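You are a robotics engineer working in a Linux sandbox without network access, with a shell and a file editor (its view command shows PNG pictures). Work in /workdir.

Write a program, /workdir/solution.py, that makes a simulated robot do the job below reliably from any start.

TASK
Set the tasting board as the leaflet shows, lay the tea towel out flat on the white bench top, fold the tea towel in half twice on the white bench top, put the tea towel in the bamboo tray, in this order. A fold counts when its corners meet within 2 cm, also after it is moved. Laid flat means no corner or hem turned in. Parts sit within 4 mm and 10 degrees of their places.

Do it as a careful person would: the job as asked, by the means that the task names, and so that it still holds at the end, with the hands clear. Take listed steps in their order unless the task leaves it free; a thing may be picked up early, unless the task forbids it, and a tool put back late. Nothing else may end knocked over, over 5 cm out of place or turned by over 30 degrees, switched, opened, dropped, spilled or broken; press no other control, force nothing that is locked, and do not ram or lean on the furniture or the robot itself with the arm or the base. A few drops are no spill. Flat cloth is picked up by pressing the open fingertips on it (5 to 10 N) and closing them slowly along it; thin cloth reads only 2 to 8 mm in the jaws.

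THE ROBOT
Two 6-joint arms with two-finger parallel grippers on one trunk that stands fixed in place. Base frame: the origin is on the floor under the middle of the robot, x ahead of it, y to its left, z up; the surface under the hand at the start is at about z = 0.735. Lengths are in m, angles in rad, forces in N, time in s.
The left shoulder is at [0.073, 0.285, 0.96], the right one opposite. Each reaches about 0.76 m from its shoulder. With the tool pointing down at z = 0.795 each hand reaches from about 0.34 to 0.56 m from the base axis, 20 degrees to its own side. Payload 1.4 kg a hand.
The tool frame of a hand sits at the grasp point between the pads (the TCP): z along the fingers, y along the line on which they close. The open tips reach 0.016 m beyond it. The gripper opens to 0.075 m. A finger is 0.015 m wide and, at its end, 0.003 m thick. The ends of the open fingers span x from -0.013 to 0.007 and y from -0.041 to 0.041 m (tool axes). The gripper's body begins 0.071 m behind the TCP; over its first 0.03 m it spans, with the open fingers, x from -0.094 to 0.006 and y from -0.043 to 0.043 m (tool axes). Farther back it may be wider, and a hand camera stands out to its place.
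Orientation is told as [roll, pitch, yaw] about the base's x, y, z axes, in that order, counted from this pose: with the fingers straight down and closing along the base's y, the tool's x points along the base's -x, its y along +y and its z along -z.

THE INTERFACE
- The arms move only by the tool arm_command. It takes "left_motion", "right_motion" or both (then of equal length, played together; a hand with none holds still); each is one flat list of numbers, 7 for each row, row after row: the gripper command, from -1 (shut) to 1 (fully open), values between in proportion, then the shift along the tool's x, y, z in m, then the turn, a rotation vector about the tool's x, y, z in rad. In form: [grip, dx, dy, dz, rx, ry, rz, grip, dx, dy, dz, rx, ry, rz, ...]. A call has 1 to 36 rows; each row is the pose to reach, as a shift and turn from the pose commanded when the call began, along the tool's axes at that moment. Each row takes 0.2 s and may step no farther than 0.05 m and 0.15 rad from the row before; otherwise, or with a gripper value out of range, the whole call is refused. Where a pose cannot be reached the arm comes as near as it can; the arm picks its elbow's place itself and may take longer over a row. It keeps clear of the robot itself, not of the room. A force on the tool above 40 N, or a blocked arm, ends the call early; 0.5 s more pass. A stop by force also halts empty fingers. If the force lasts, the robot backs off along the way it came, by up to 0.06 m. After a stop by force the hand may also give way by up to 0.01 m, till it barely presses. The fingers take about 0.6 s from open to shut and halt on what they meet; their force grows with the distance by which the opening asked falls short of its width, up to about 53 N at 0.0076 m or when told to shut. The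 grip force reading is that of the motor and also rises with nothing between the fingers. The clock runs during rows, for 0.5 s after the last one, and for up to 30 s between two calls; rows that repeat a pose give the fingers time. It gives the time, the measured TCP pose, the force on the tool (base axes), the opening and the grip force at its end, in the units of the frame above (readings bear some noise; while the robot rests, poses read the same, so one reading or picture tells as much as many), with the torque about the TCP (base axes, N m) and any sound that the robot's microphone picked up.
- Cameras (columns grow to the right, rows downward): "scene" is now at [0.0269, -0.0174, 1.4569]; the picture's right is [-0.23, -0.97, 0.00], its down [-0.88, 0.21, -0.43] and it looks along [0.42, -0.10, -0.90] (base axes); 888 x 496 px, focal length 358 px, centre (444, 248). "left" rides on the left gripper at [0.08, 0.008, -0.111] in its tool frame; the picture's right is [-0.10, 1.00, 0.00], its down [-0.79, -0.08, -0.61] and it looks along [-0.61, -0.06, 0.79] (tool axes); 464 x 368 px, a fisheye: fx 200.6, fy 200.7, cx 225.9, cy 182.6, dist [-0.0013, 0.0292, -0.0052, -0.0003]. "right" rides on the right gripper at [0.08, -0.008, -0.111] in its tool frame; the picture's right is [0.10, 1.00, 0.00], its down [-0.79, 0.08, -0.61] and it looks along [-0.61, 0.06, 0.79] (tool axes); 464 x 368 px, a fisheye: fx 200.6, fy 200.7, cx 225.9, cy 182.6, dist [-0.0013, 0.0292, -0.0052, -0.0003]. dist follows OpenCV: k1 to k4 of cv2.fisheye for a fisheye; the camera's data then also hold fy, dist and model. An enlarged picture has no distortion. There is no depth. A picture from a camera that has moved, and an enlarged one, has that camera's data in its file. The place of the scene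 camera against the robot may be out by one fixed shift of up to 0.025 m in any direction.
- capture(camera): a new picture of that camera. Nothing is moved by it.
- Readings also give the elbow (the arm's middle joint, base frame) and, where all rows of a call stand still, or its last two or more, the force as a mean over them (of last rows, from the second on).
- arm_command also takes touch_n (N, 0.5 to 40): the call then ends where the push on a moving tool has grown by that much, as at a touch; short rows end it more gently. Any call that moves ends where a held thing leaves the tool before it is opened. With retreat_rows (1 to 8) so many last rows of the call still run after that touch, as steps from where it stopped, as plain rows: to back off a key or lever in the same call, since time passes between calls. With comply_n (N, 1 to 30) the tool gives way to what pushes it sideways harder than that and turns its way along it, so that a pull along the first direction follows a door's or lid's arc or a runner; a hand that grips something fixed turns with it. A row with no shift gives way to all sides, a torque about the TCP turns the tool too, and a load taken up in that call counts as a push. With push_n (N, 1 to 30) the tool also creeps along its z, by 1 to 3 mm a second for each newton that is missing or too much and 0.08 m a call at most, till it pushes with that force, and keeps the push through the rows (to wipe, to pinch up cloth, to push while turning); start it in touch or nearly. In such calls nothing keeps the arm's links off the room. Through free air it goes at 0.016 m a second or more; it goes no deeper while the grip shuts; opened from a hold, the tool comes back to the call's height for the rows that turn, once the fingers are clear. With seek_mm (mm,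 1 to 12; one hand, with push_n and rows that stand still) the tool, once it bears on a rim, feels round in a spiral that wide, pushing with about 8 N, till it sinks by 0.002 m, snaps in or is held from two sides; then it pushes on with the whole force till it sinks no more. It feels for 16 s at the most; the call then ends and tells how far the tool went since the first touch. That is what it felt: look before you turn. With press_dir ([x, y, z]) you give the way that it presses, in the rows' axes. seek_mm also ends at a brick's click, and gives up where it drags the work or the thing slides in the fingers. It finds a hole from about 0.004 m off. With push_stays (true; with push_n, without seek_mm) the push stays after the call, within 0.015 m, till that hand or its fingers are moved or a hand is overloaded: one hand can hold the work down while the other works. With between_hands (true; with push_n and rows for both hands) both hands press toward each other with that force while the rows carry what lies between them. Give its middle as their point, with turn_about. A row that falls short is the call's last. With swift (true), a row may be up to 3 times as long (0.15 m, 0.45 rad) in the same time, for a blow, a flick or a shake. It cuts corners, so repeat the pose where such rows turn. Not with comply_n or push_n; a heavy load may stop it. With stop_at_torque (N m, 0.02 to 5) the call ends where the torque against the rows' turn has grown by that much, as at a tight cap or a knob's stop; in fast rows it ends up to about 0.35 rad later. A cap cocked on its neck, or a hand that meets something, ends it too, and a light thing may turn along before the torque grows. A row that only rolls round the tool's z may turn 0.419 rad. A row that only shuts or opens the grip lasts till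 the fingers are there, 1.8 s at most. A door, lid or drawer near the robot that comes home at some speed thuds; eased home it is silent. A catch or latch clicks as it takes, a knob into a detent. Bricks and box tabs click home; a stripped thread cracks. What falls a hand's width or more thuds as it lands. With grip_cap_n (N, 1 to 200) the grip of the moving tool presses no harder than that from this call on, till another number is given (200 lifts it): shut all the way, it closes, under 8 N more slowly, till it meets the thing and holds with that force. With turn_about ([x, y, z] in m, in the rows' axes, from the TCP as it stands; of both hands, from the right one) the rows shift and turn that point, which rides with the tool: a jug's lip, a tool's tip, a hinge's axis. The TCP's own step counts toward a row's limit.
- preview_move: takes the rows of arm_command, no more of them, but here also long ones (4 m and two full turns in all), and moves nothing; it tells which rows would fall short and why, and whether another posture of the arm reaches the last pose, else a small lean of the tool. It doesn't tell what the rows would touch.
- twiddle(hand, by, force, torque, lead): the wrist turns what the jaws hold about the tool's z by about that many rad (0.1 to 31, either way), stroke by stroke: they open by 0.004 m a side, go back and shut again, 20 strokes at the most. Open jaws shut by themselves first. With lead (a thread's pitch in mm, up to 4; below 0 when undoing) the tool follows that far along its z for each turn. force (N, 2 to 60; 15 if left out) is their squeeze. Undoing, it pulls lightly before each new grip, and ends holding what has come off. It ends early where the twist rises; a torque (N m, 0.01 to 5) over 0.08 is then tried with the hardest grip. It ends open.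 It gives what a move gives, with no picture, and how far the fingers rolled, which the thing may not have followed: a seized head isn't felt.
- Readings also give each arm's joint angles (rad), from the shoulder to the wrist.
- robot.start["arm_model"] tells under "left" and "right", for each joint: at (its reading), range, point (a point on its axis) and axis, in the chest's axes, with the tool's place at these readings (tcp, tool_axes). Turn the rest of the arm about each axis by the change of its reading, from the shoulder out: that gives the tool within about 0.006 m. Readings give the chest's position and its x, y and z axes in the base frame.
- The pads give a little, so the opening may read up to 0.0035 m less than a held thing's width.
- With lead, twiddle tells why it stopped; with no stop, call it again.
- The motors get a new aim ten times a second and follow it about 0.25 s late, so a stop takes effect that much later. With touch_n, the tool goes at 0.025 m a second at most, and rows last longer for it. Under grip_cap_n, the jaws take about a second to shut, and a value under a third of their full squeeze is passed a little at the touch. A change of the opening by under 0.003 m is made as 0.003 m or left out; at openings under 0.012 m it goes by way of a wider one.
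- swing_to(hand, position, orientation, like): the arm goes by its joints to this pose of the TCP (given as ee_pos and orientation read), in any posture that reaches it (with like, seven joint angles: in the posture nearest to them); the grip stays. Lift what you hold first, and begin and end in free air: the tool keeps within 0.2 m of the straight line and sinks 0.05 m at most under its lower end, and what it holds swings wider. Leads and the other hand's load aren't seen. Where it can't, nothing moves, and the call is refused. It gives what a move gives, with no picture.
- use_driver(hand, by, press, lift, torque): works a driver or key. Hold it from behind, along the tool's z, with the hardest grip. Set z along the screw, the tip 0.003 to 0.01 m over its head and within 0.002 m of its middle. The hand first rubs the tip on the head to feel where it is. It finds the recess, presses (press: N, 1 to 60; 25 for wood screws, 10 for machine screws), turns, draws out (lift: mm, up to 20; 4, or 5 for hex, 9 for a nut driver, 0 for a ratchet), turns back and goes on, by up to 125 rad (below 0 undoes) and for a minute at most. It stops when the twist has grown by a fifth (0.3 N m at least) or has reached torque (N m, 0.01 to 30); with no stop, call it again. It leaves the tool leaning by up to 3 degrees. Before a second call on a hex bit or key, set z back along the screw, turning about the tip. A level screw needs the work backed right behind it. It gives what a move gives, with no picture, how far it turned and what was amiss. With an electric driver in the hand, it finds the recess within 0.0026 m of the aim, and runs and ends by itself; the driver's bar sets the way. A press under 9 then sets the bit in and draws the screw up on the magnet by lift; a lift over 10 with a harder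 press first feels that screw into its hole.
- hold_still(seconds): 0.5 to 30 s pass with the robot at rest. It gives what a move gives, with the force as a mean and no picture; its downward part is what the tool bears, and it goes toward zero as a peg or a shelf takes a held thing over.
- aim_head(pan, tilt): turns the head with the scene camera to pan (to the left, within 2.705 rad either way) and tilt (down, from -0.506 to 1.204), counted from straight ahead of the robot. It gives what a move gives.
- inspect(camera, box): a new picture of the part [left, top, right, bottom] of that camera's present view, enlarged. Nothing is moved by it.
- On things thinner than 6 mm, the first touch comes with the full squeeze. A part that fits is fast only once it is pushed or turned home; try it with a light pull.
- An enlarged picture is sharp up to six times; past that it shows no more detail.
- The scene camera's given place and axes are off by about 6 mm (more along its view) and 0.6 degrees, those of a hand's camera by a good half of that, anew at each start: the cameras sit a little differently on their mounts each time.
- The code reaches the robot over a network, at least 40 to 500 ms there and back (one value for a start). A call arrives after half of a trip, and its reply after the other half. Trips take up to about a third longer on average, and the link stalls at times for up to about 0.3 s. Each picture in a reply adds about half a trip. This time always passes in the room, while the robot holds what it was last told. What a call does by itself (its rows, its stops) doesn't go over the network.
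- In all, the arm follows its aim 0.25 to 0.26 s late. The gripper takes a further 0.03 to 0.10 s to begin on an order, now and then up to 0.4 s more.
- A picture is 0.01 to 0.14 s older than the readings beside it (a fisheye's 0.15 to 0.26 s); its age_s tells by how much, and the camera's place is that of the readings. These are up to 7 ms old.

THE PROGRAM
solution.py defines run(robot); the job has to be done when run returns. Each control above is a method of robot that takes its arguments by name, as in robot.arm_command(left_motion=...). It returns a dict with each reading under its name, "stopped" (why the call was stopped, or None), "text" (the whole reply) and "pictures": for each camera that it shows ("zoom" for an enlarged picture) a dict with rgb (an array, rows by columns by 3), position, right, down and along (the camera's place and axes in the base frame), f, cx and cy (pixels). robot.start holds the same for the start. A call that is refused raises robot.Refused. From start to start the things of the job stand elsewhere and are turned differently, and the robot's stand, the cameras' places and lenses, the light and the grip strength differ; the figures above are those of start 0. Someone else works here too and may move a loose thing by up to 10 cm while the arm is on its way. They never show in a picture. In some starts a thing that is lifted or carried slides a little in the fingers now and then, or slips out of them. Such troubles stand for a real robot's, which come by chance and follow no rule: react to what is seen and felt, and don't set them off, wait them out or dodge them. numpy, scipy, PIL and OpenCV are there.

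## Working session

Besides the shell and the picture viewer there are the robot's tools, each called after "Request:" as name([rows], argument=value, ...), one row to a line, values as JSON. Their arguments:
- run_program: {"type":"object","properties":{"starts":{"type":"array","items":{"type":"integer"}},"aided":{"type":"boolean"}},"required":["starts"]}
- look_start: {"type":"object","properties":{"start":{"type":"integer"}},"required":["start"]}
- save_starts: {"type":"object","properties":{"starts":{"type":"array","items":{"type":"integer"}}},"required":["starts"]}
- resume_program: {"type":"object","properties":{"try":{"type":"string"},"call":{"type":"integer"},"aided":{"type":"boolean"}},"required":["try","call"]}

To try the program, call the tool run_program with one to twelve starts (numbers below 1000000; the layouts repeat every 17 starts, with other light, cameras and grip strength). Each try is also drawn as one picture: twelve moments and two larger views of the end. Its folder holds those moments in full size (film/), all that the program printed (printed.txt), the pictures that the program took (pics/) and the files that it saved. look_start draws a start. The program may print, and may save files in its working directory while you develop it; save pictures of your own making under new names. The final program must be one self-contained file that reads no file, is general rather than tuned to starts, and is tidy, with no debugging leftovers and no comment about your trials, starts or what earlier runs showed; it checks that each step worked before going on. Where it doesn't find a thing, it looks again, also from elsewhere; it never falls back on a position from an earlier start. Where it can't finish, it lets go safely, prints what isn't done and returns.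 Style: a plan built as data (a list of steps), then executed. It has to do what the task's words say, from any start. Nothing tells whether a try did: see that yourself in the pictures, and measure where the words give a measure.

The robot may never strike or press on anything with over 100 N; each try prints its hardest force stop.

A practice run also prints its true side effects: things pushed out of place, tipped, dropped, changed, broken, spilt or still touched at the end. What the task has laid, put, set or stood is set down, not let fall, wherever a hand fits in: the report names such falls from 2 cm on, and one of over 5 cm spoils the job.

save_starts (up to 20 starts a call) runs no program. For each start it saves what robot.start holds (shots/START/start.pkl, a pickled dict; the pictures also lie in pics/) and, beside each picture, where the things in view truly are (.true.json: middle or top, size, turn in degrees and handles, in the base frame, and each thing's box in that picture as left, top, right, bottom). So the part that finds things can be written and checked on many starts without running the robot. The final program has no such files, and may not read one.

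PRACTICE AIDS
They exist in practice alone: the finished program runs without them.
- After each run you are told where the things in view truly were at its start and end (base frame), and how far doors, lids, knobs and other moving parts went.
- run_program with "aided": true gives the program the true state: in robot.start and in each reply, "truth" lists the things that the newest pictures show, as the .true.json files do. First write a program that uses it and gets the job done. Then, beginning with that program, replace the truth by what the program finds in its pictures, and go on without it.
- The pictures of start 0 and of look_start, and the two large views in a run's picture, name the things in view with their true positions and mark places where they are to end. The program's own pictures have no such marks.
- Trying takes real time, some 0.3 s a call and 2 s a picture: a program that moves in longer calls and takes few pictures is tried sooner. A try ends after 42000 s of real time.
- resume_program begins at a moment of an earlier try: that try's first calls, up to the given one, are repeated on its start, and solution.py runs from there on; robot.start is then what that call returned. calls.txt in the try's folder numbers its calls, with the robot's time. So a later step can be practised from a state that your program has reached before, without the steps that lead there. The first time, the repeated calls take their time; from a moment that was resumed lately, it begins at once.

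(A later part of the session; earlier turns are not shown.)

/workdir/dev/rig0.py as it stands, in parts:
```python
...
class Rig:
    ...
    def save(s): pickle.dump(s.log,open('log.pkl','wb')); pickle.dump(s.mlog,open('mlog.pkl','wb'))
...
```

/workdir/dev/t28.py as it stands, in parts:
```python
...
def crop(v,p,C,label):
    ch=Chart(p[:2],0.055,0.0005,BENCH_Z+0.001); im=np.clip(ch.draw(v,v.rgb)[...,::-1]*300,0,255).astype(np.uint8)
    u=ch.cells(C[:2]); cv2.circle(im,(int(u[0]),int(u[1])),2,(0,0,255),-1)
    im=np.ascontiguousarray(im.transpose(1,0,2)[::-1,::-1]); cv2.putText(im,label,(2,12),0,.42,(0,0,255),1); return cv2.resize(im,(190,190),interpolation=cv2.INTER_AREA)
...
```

View /workdir/runs/092_start326/film.png

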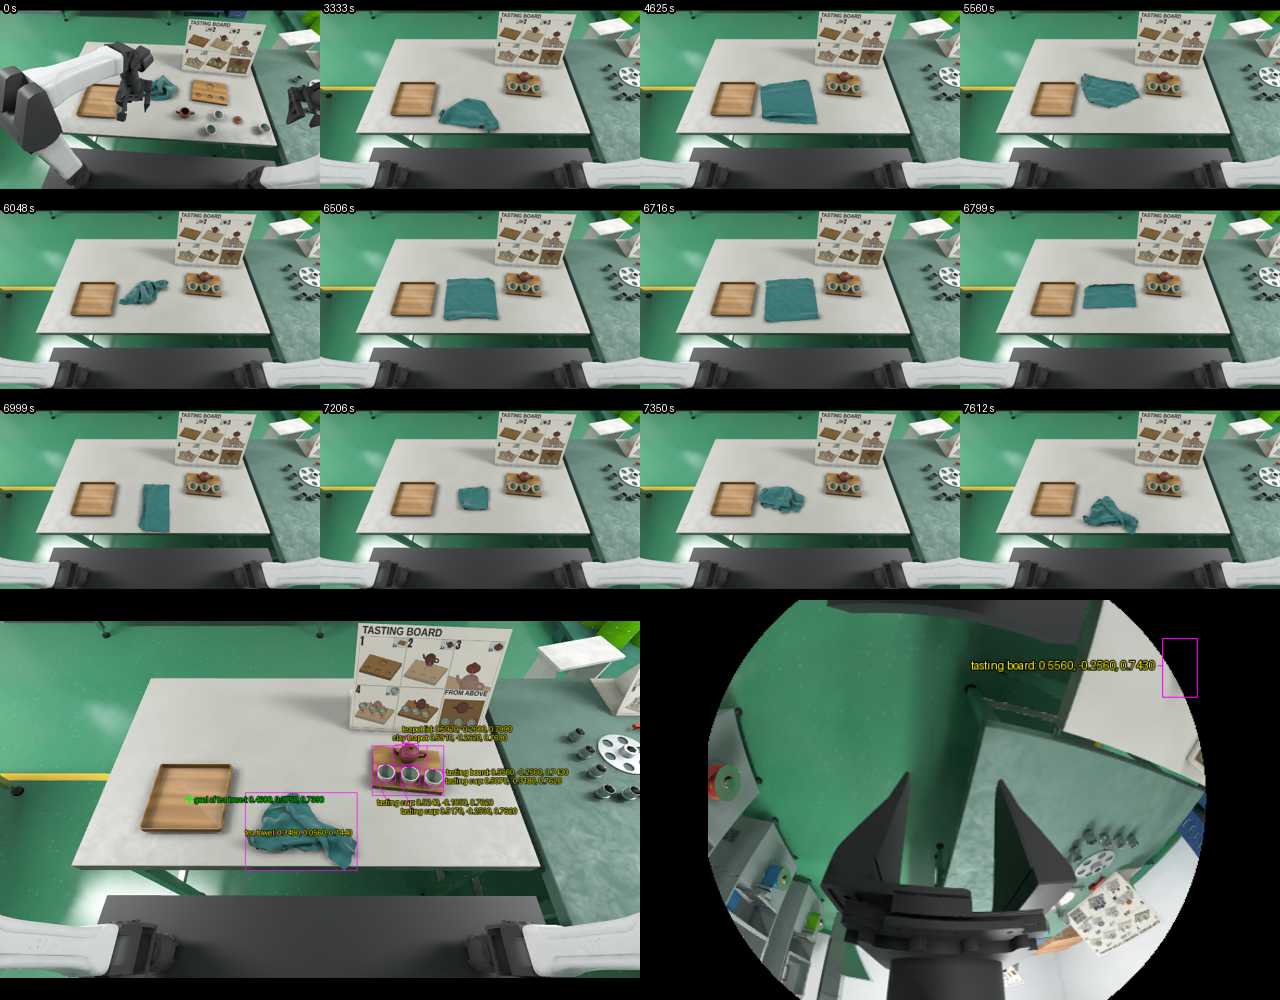

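View /workdir/runs/092_start323/film.png

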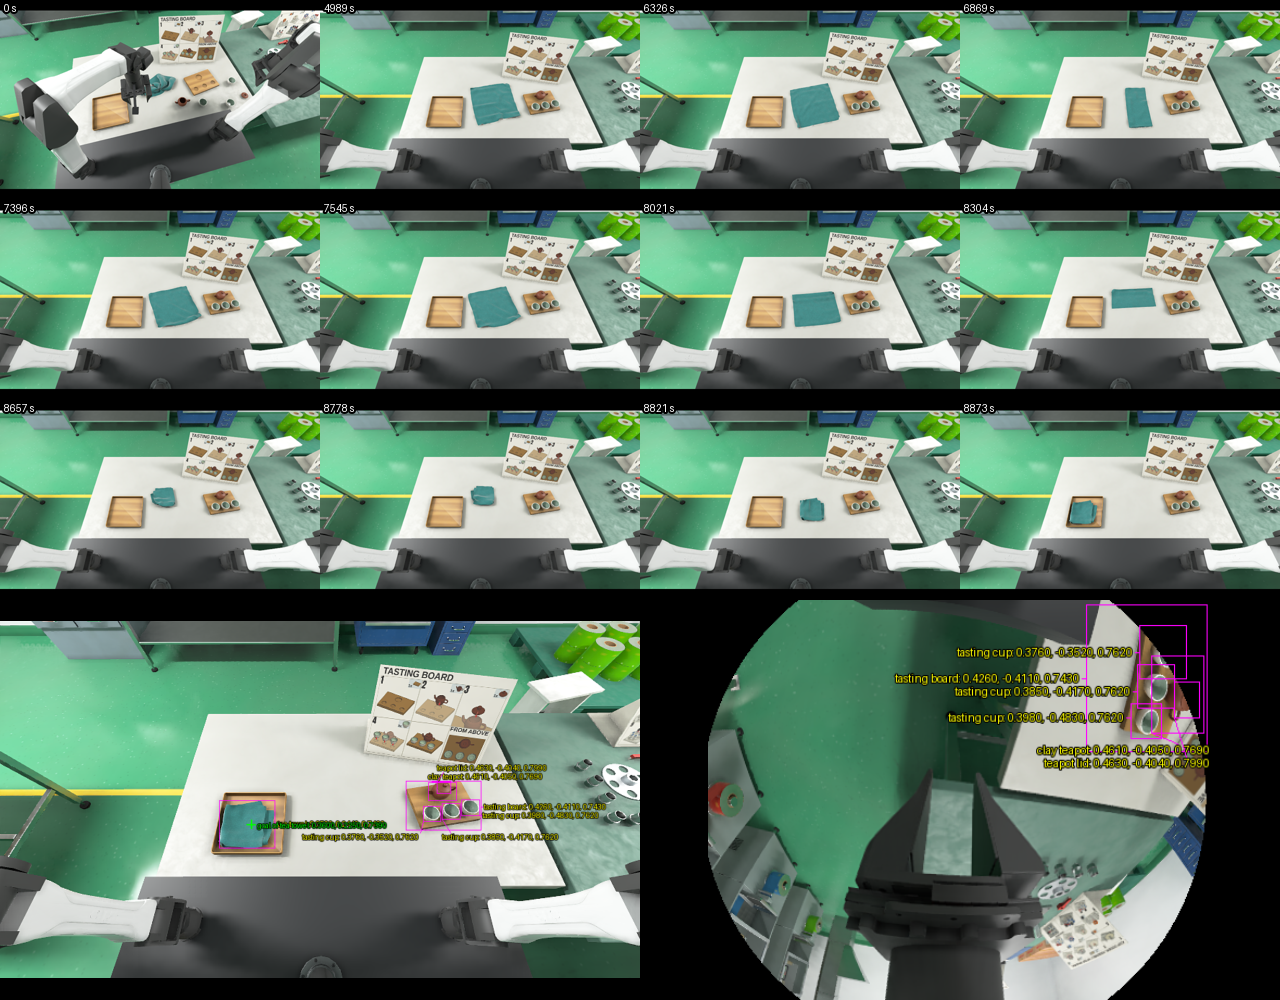

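Request:
run_program(starts=[306])

```text
start 306: the program ran to its end; ended at 7 s after 10 calls; force stops 0; side effects: none; picture: runs/093_start306/film.png
truly, at the start (base frame, m): tasting board middle [0.426, -0.411, 0.743], turned -80.0 degrees; clay teapot middle [0.303, -0.228, 0.759], turned -94.0 degrees; teapot lid middle [0.256, -0.652, 0.748], turned 47.0 degrees; tasting cup middle [0.224, -0.519, 0.752], turned -142.0 degrees; tasting cup middle [0.268, -0.352, 0.752], turned -75.0 degrees; tasting cup middle [0.375, -0.608, 0.752], turned 158.0 degrees; tea towel middle [0.457, -0.099, 0.75], its own corners [[0.465, 0.023, 0.736], [0.414, -0.08, 0.736], [0.498, -0.199, 0.736], [0.527, -0.047, 0.736]], 32% lying open; white bench top top [0.52, -0.11, 0.735], turned -90.0 degrees; bamboo tray top [0.36, 0.225, 0.739], turned -90.0 degrees; bamboo tray middle [0.36, 0.225, 0.746], turned -90.0 degrees
truly, at the end (base frame, m): tasting board middle [0.426, -0.411, 0.743], turned -80.0 degrees; clay teapot middle [0.303, -0.228, 0.759], turned -94.0 degrees; teapot lid middle [0.256, -0.652, 0.748], turned 47.0 degrees; tasting cup middle [0.224, -0.519, 0.752], turned -142.0 degrees; tasting cup middle [0.268, -0.352, 0.752], turned -75.0 degrees; tasting cup middle [0.375, -0.608, 0.752], turned 158.0 degrees; tea towel middle [0.457, -0.099, 0.75], its own corners [[0.465, 0.023, 0.736], [0.414, -0.08, 0.736], [0.498, -0.199, 0.736], [0.527, -0.047, 0.736]], 32% lying open; white bench top top [0.52, -0.11, 0.735], turned -90.0 degrees; bamboo tray top [0.36, 0.225, 0.739], turned -90.0 degrees
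look the bench over: the scene camera sees the bench too nearly edge-on to work by
look the bench over: the scene camera sees the bench too nearly edge-on to work by
look the bench over: the scene camera sees the bench too nearly edge-on to work by
Not done: look the bench over; put the teapot in its place; put the lid in its place; put the cup 1 in its place; put the cup 2 in its place; put the cup 3 in its place; lay the towel out flat; pull the towel square; fold the towel in half; press the crease flat; iron the corners; turn the towel lengthwise; fold the towel in half again; square the top layer; iron the top corner; check that the corners meet; turn the towel to the tray; put the towel in the tray; square the top layer in the tray; check the towel in the tray; check the board; take the hands clear
```

```bash
cd /workdir && cp solution.py final_v23.py; ls runs/092_start324/pics | sed 's/^[0-9]*_//' | sort | uniq -c; ls runs/092_start324/pics | tail -12; ls runs/092_start315/pics | wc -l; ls runs/092_start315/film; timeout 100 python3 - <<'E'
from PIL import Image
S=[315,316,317,318,319,321,322,324,325]
for k in range(3):
    out=Image.new('RGB',(1280,1800))
    for i,s in enumerate(S[3*k:3*k+3]):
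        out.paste(Image.open(f'runs/092_start{s}/film.png').crop((0,0,1280,600)),(0,600*i))
    out.save(f'dev/films092_{k}.png')
E
```

```text
     26 left.json
     26 left.png
     72 right.json
     72 right.png
     33 scene.json
     33 scene.png
    227 zoom.json
    227 zoom.png
951_zoom.json
951_zoom.png
952_scene.json
952_scene.png
953_zoom.json
953_zoom.png
954_zoom.json
954_zoom.png
955_scene.json
955_scene.png
956_zoom.json
956_zoom.png
1800
00_0s.png
01_627s.png
02_1621s.png
03_2189s.png
04_2653s.png
05_3084s.png
06_3553s.png
07_3728s.png
08_3992s.png
09_4148s.png
10_4287s.png
11_4329s.png
```

View /workdir/dev/films092_0.png

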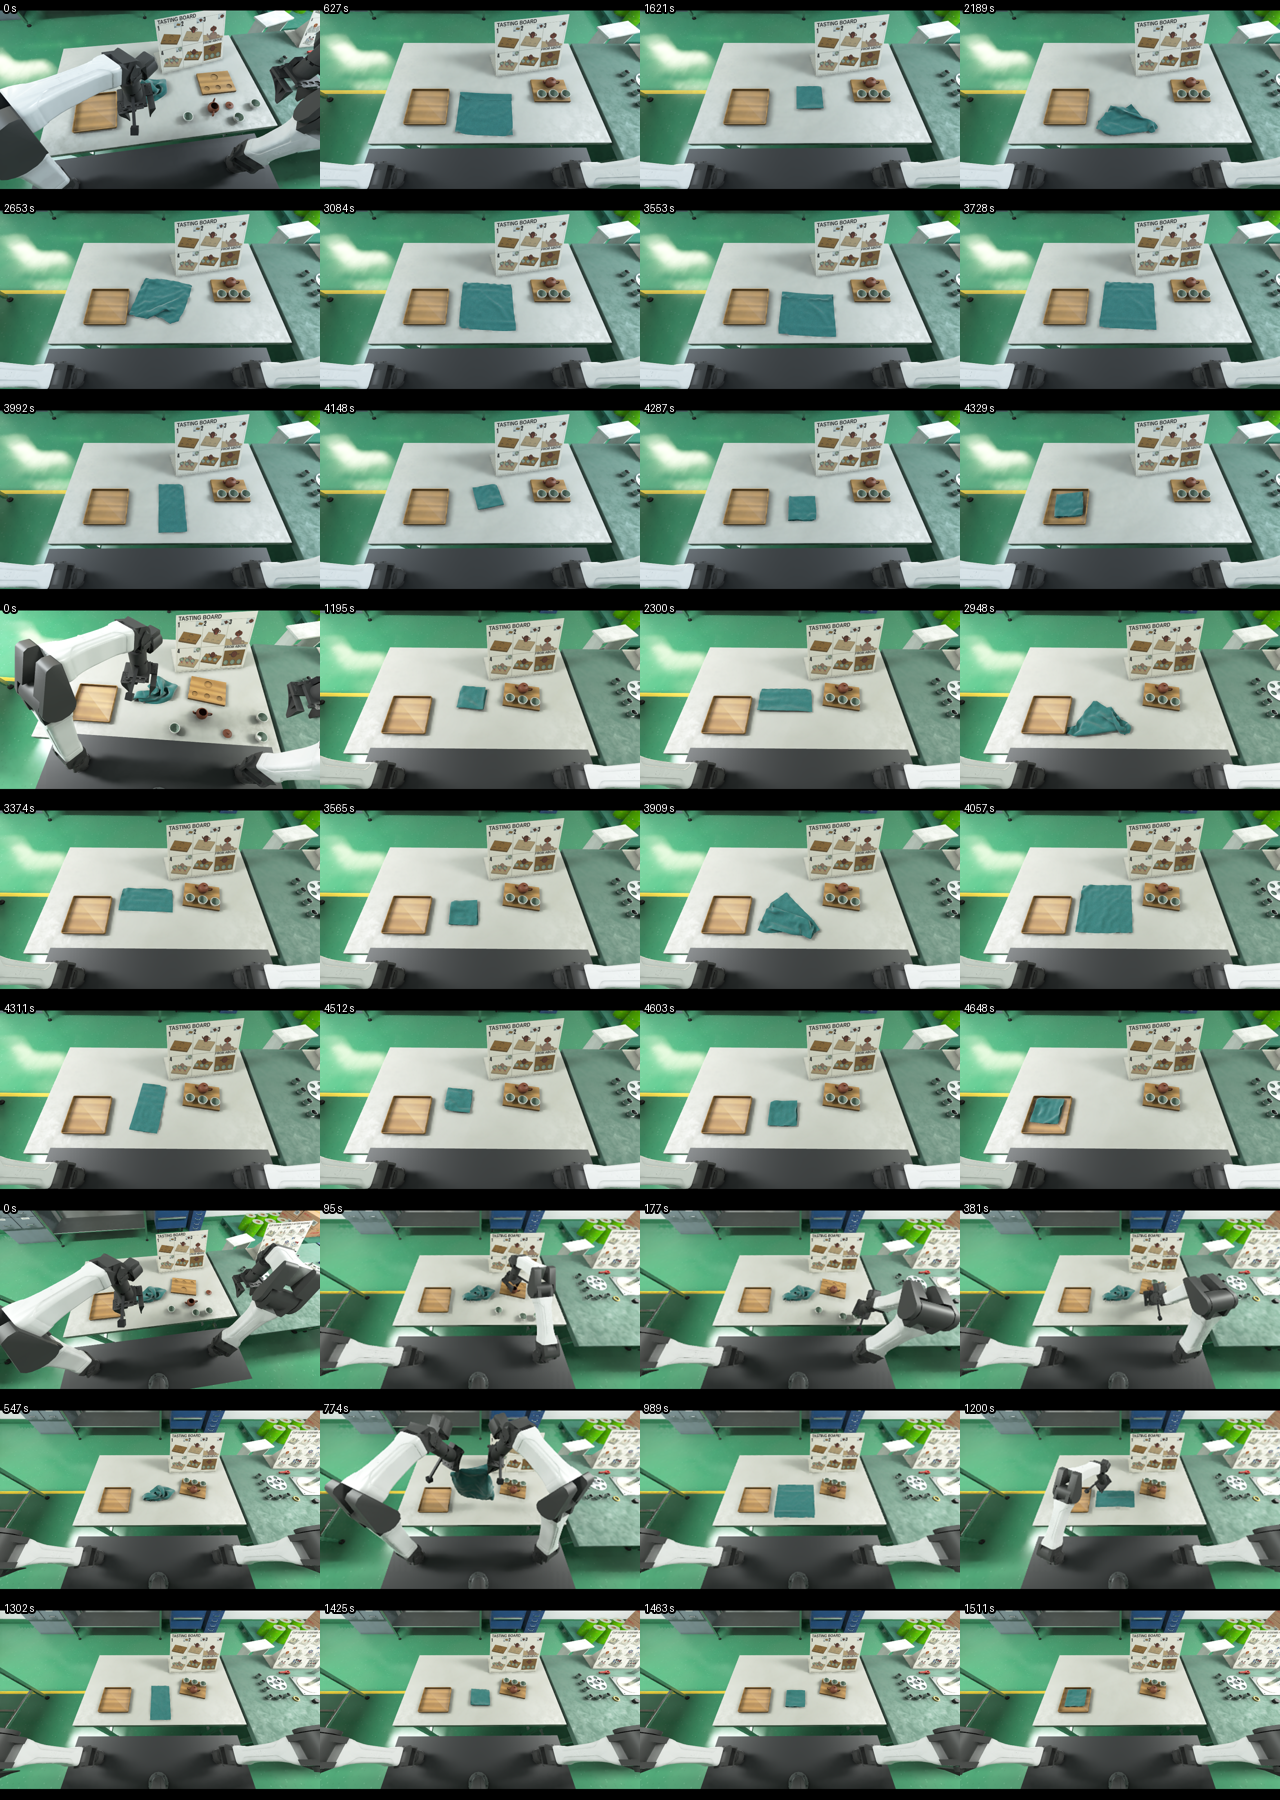

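View /workdir/dev/films092_1.png

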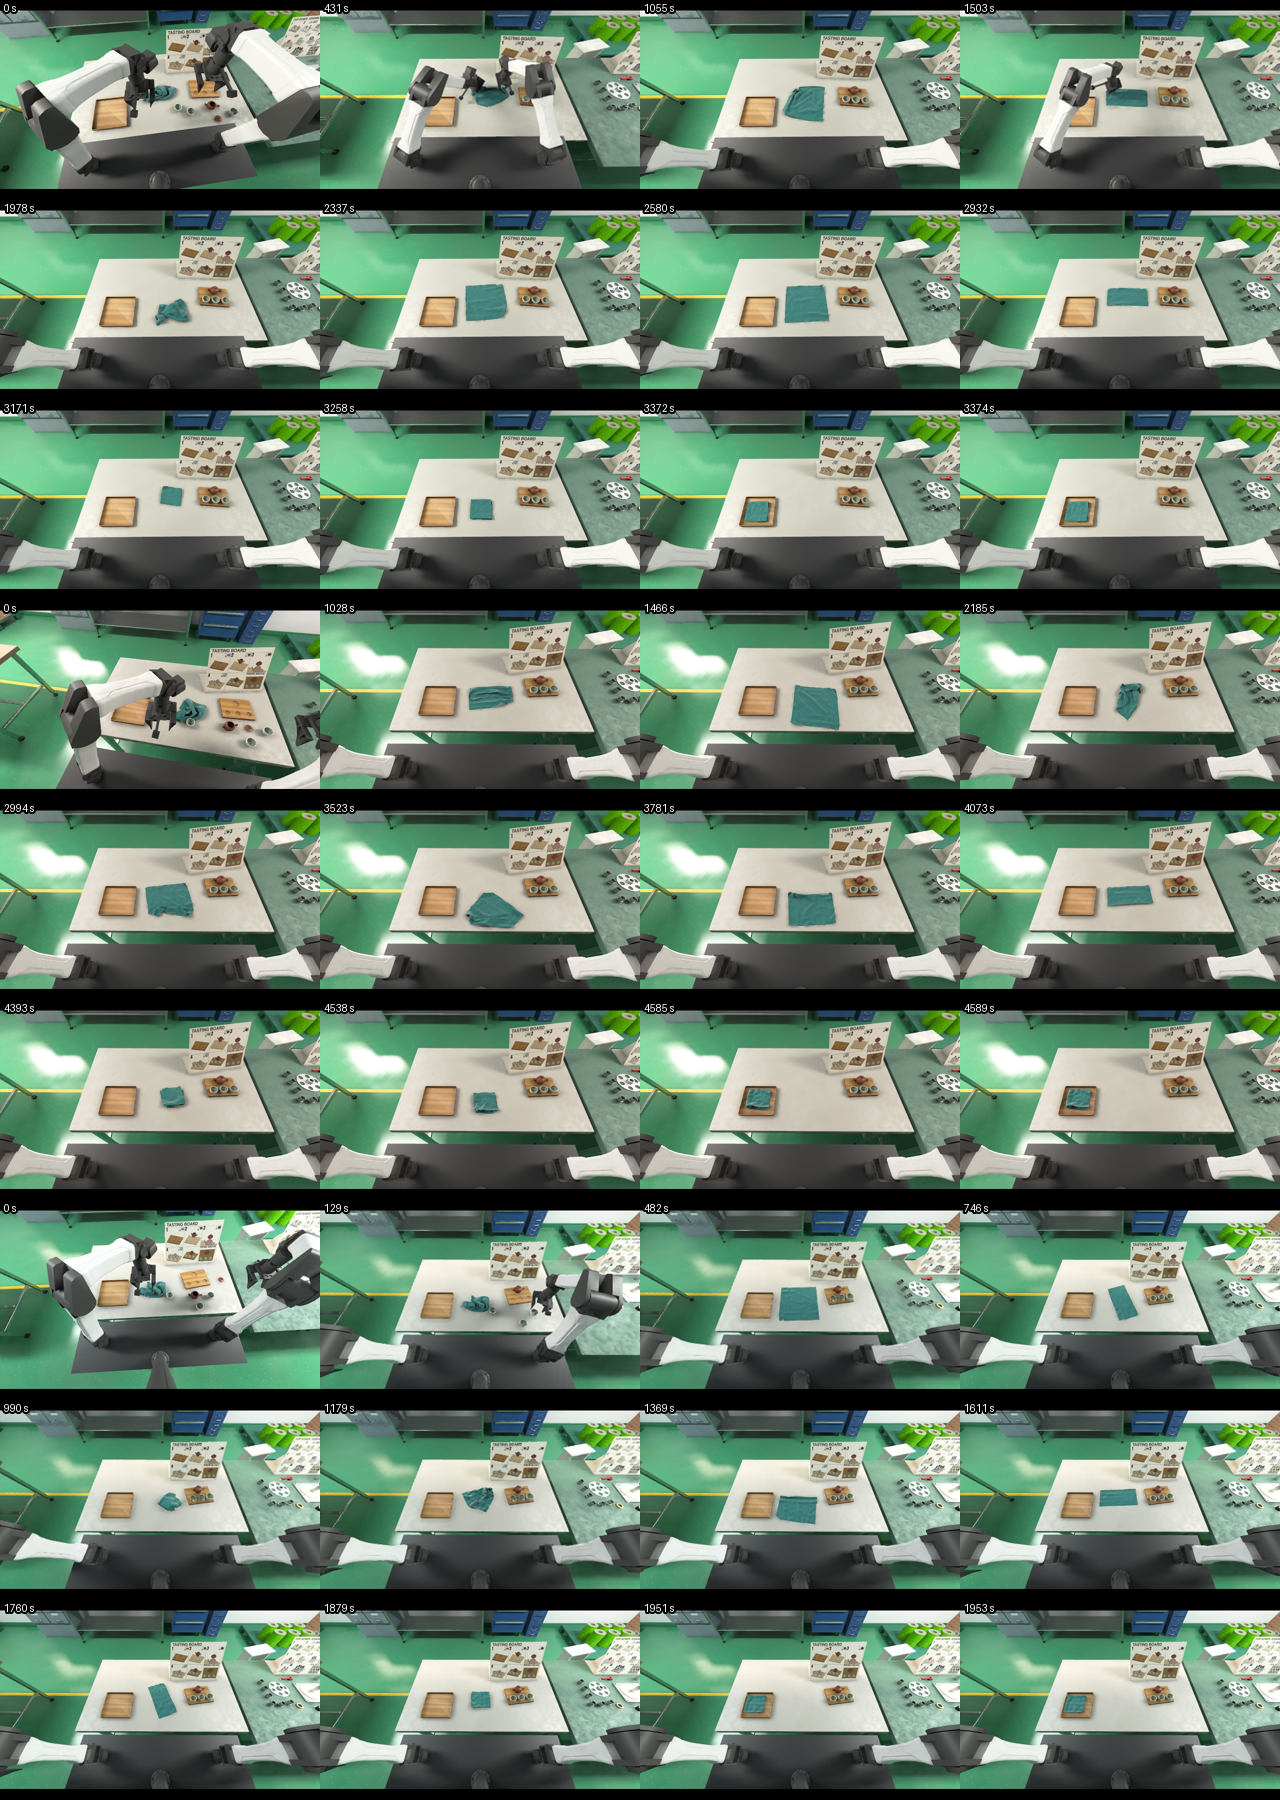

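View /workdir/dev/films092_2.png

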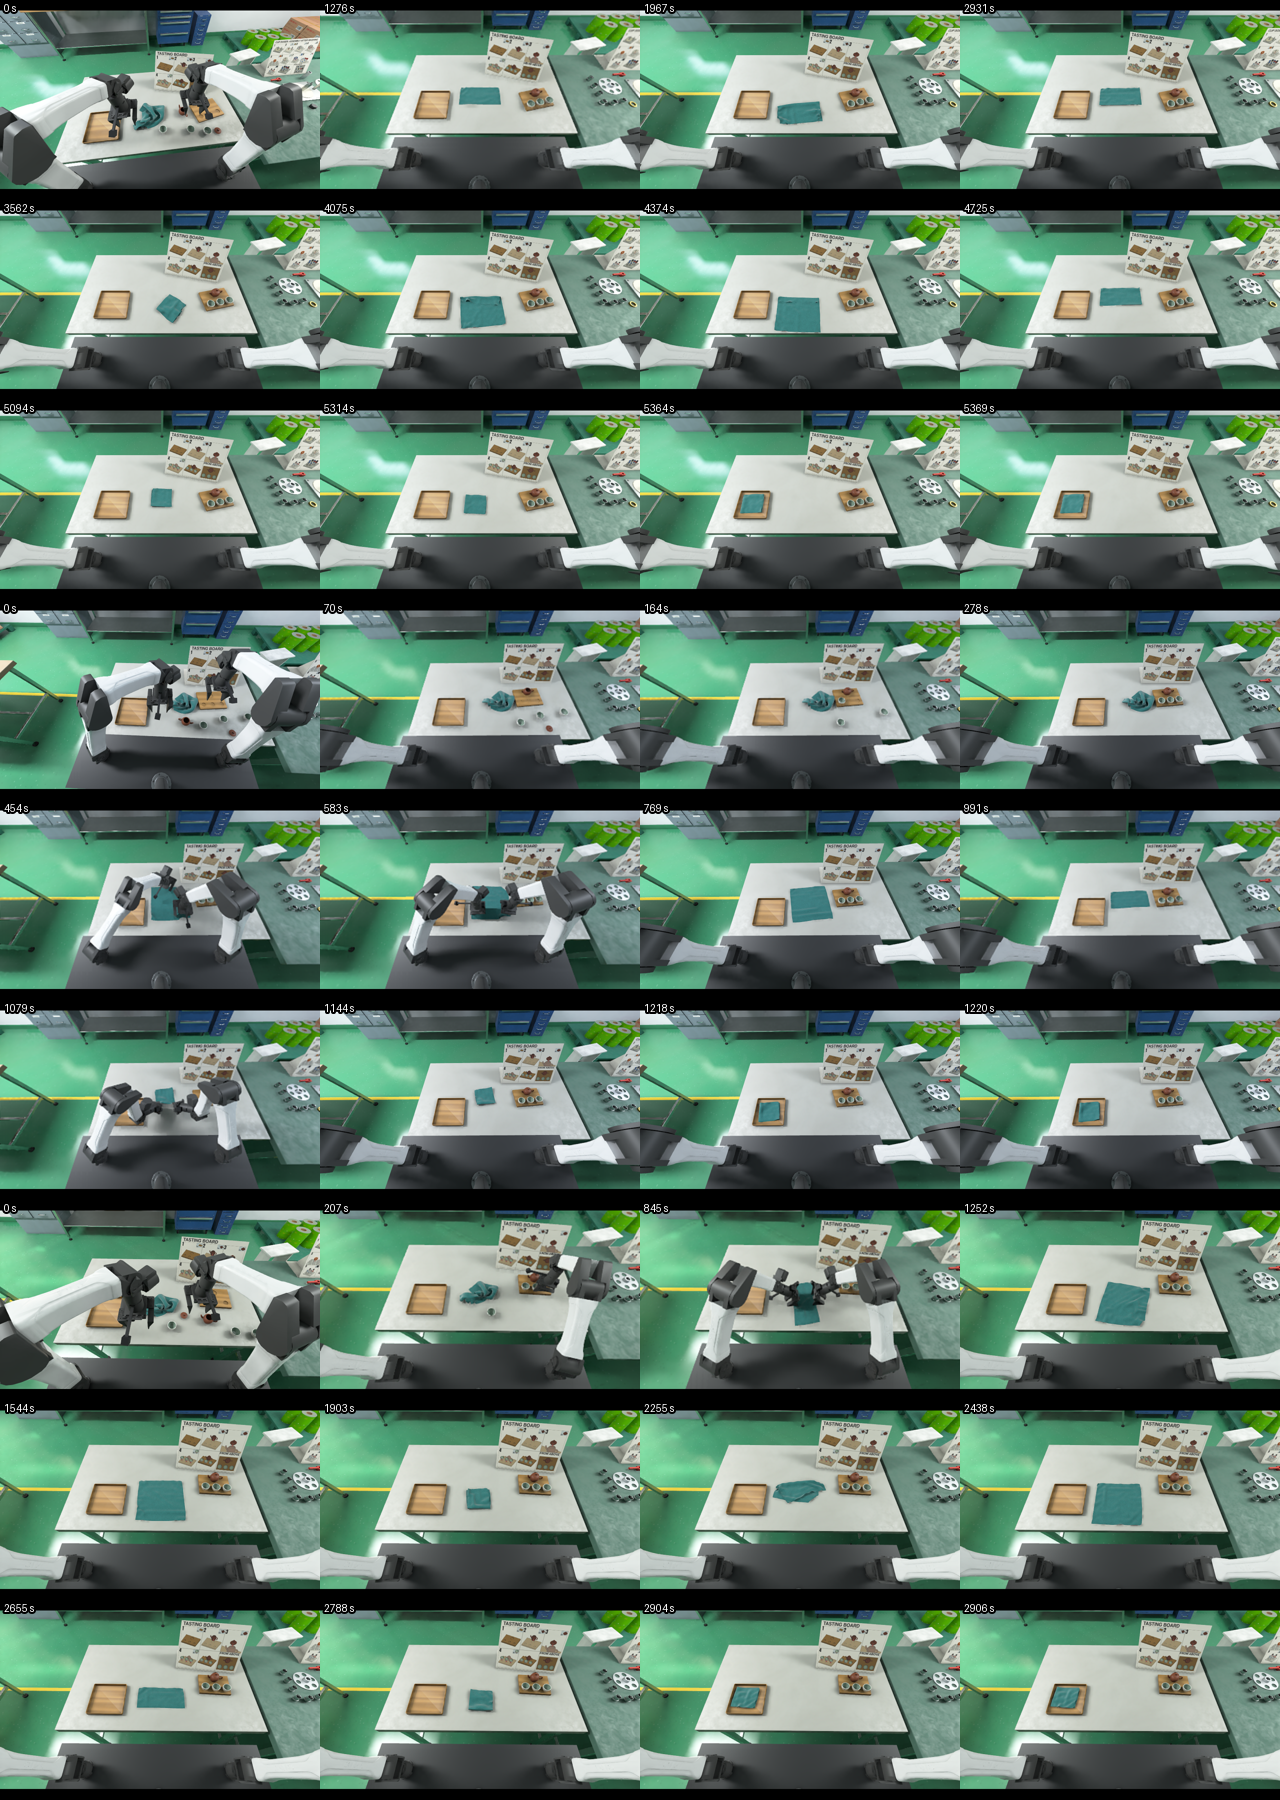

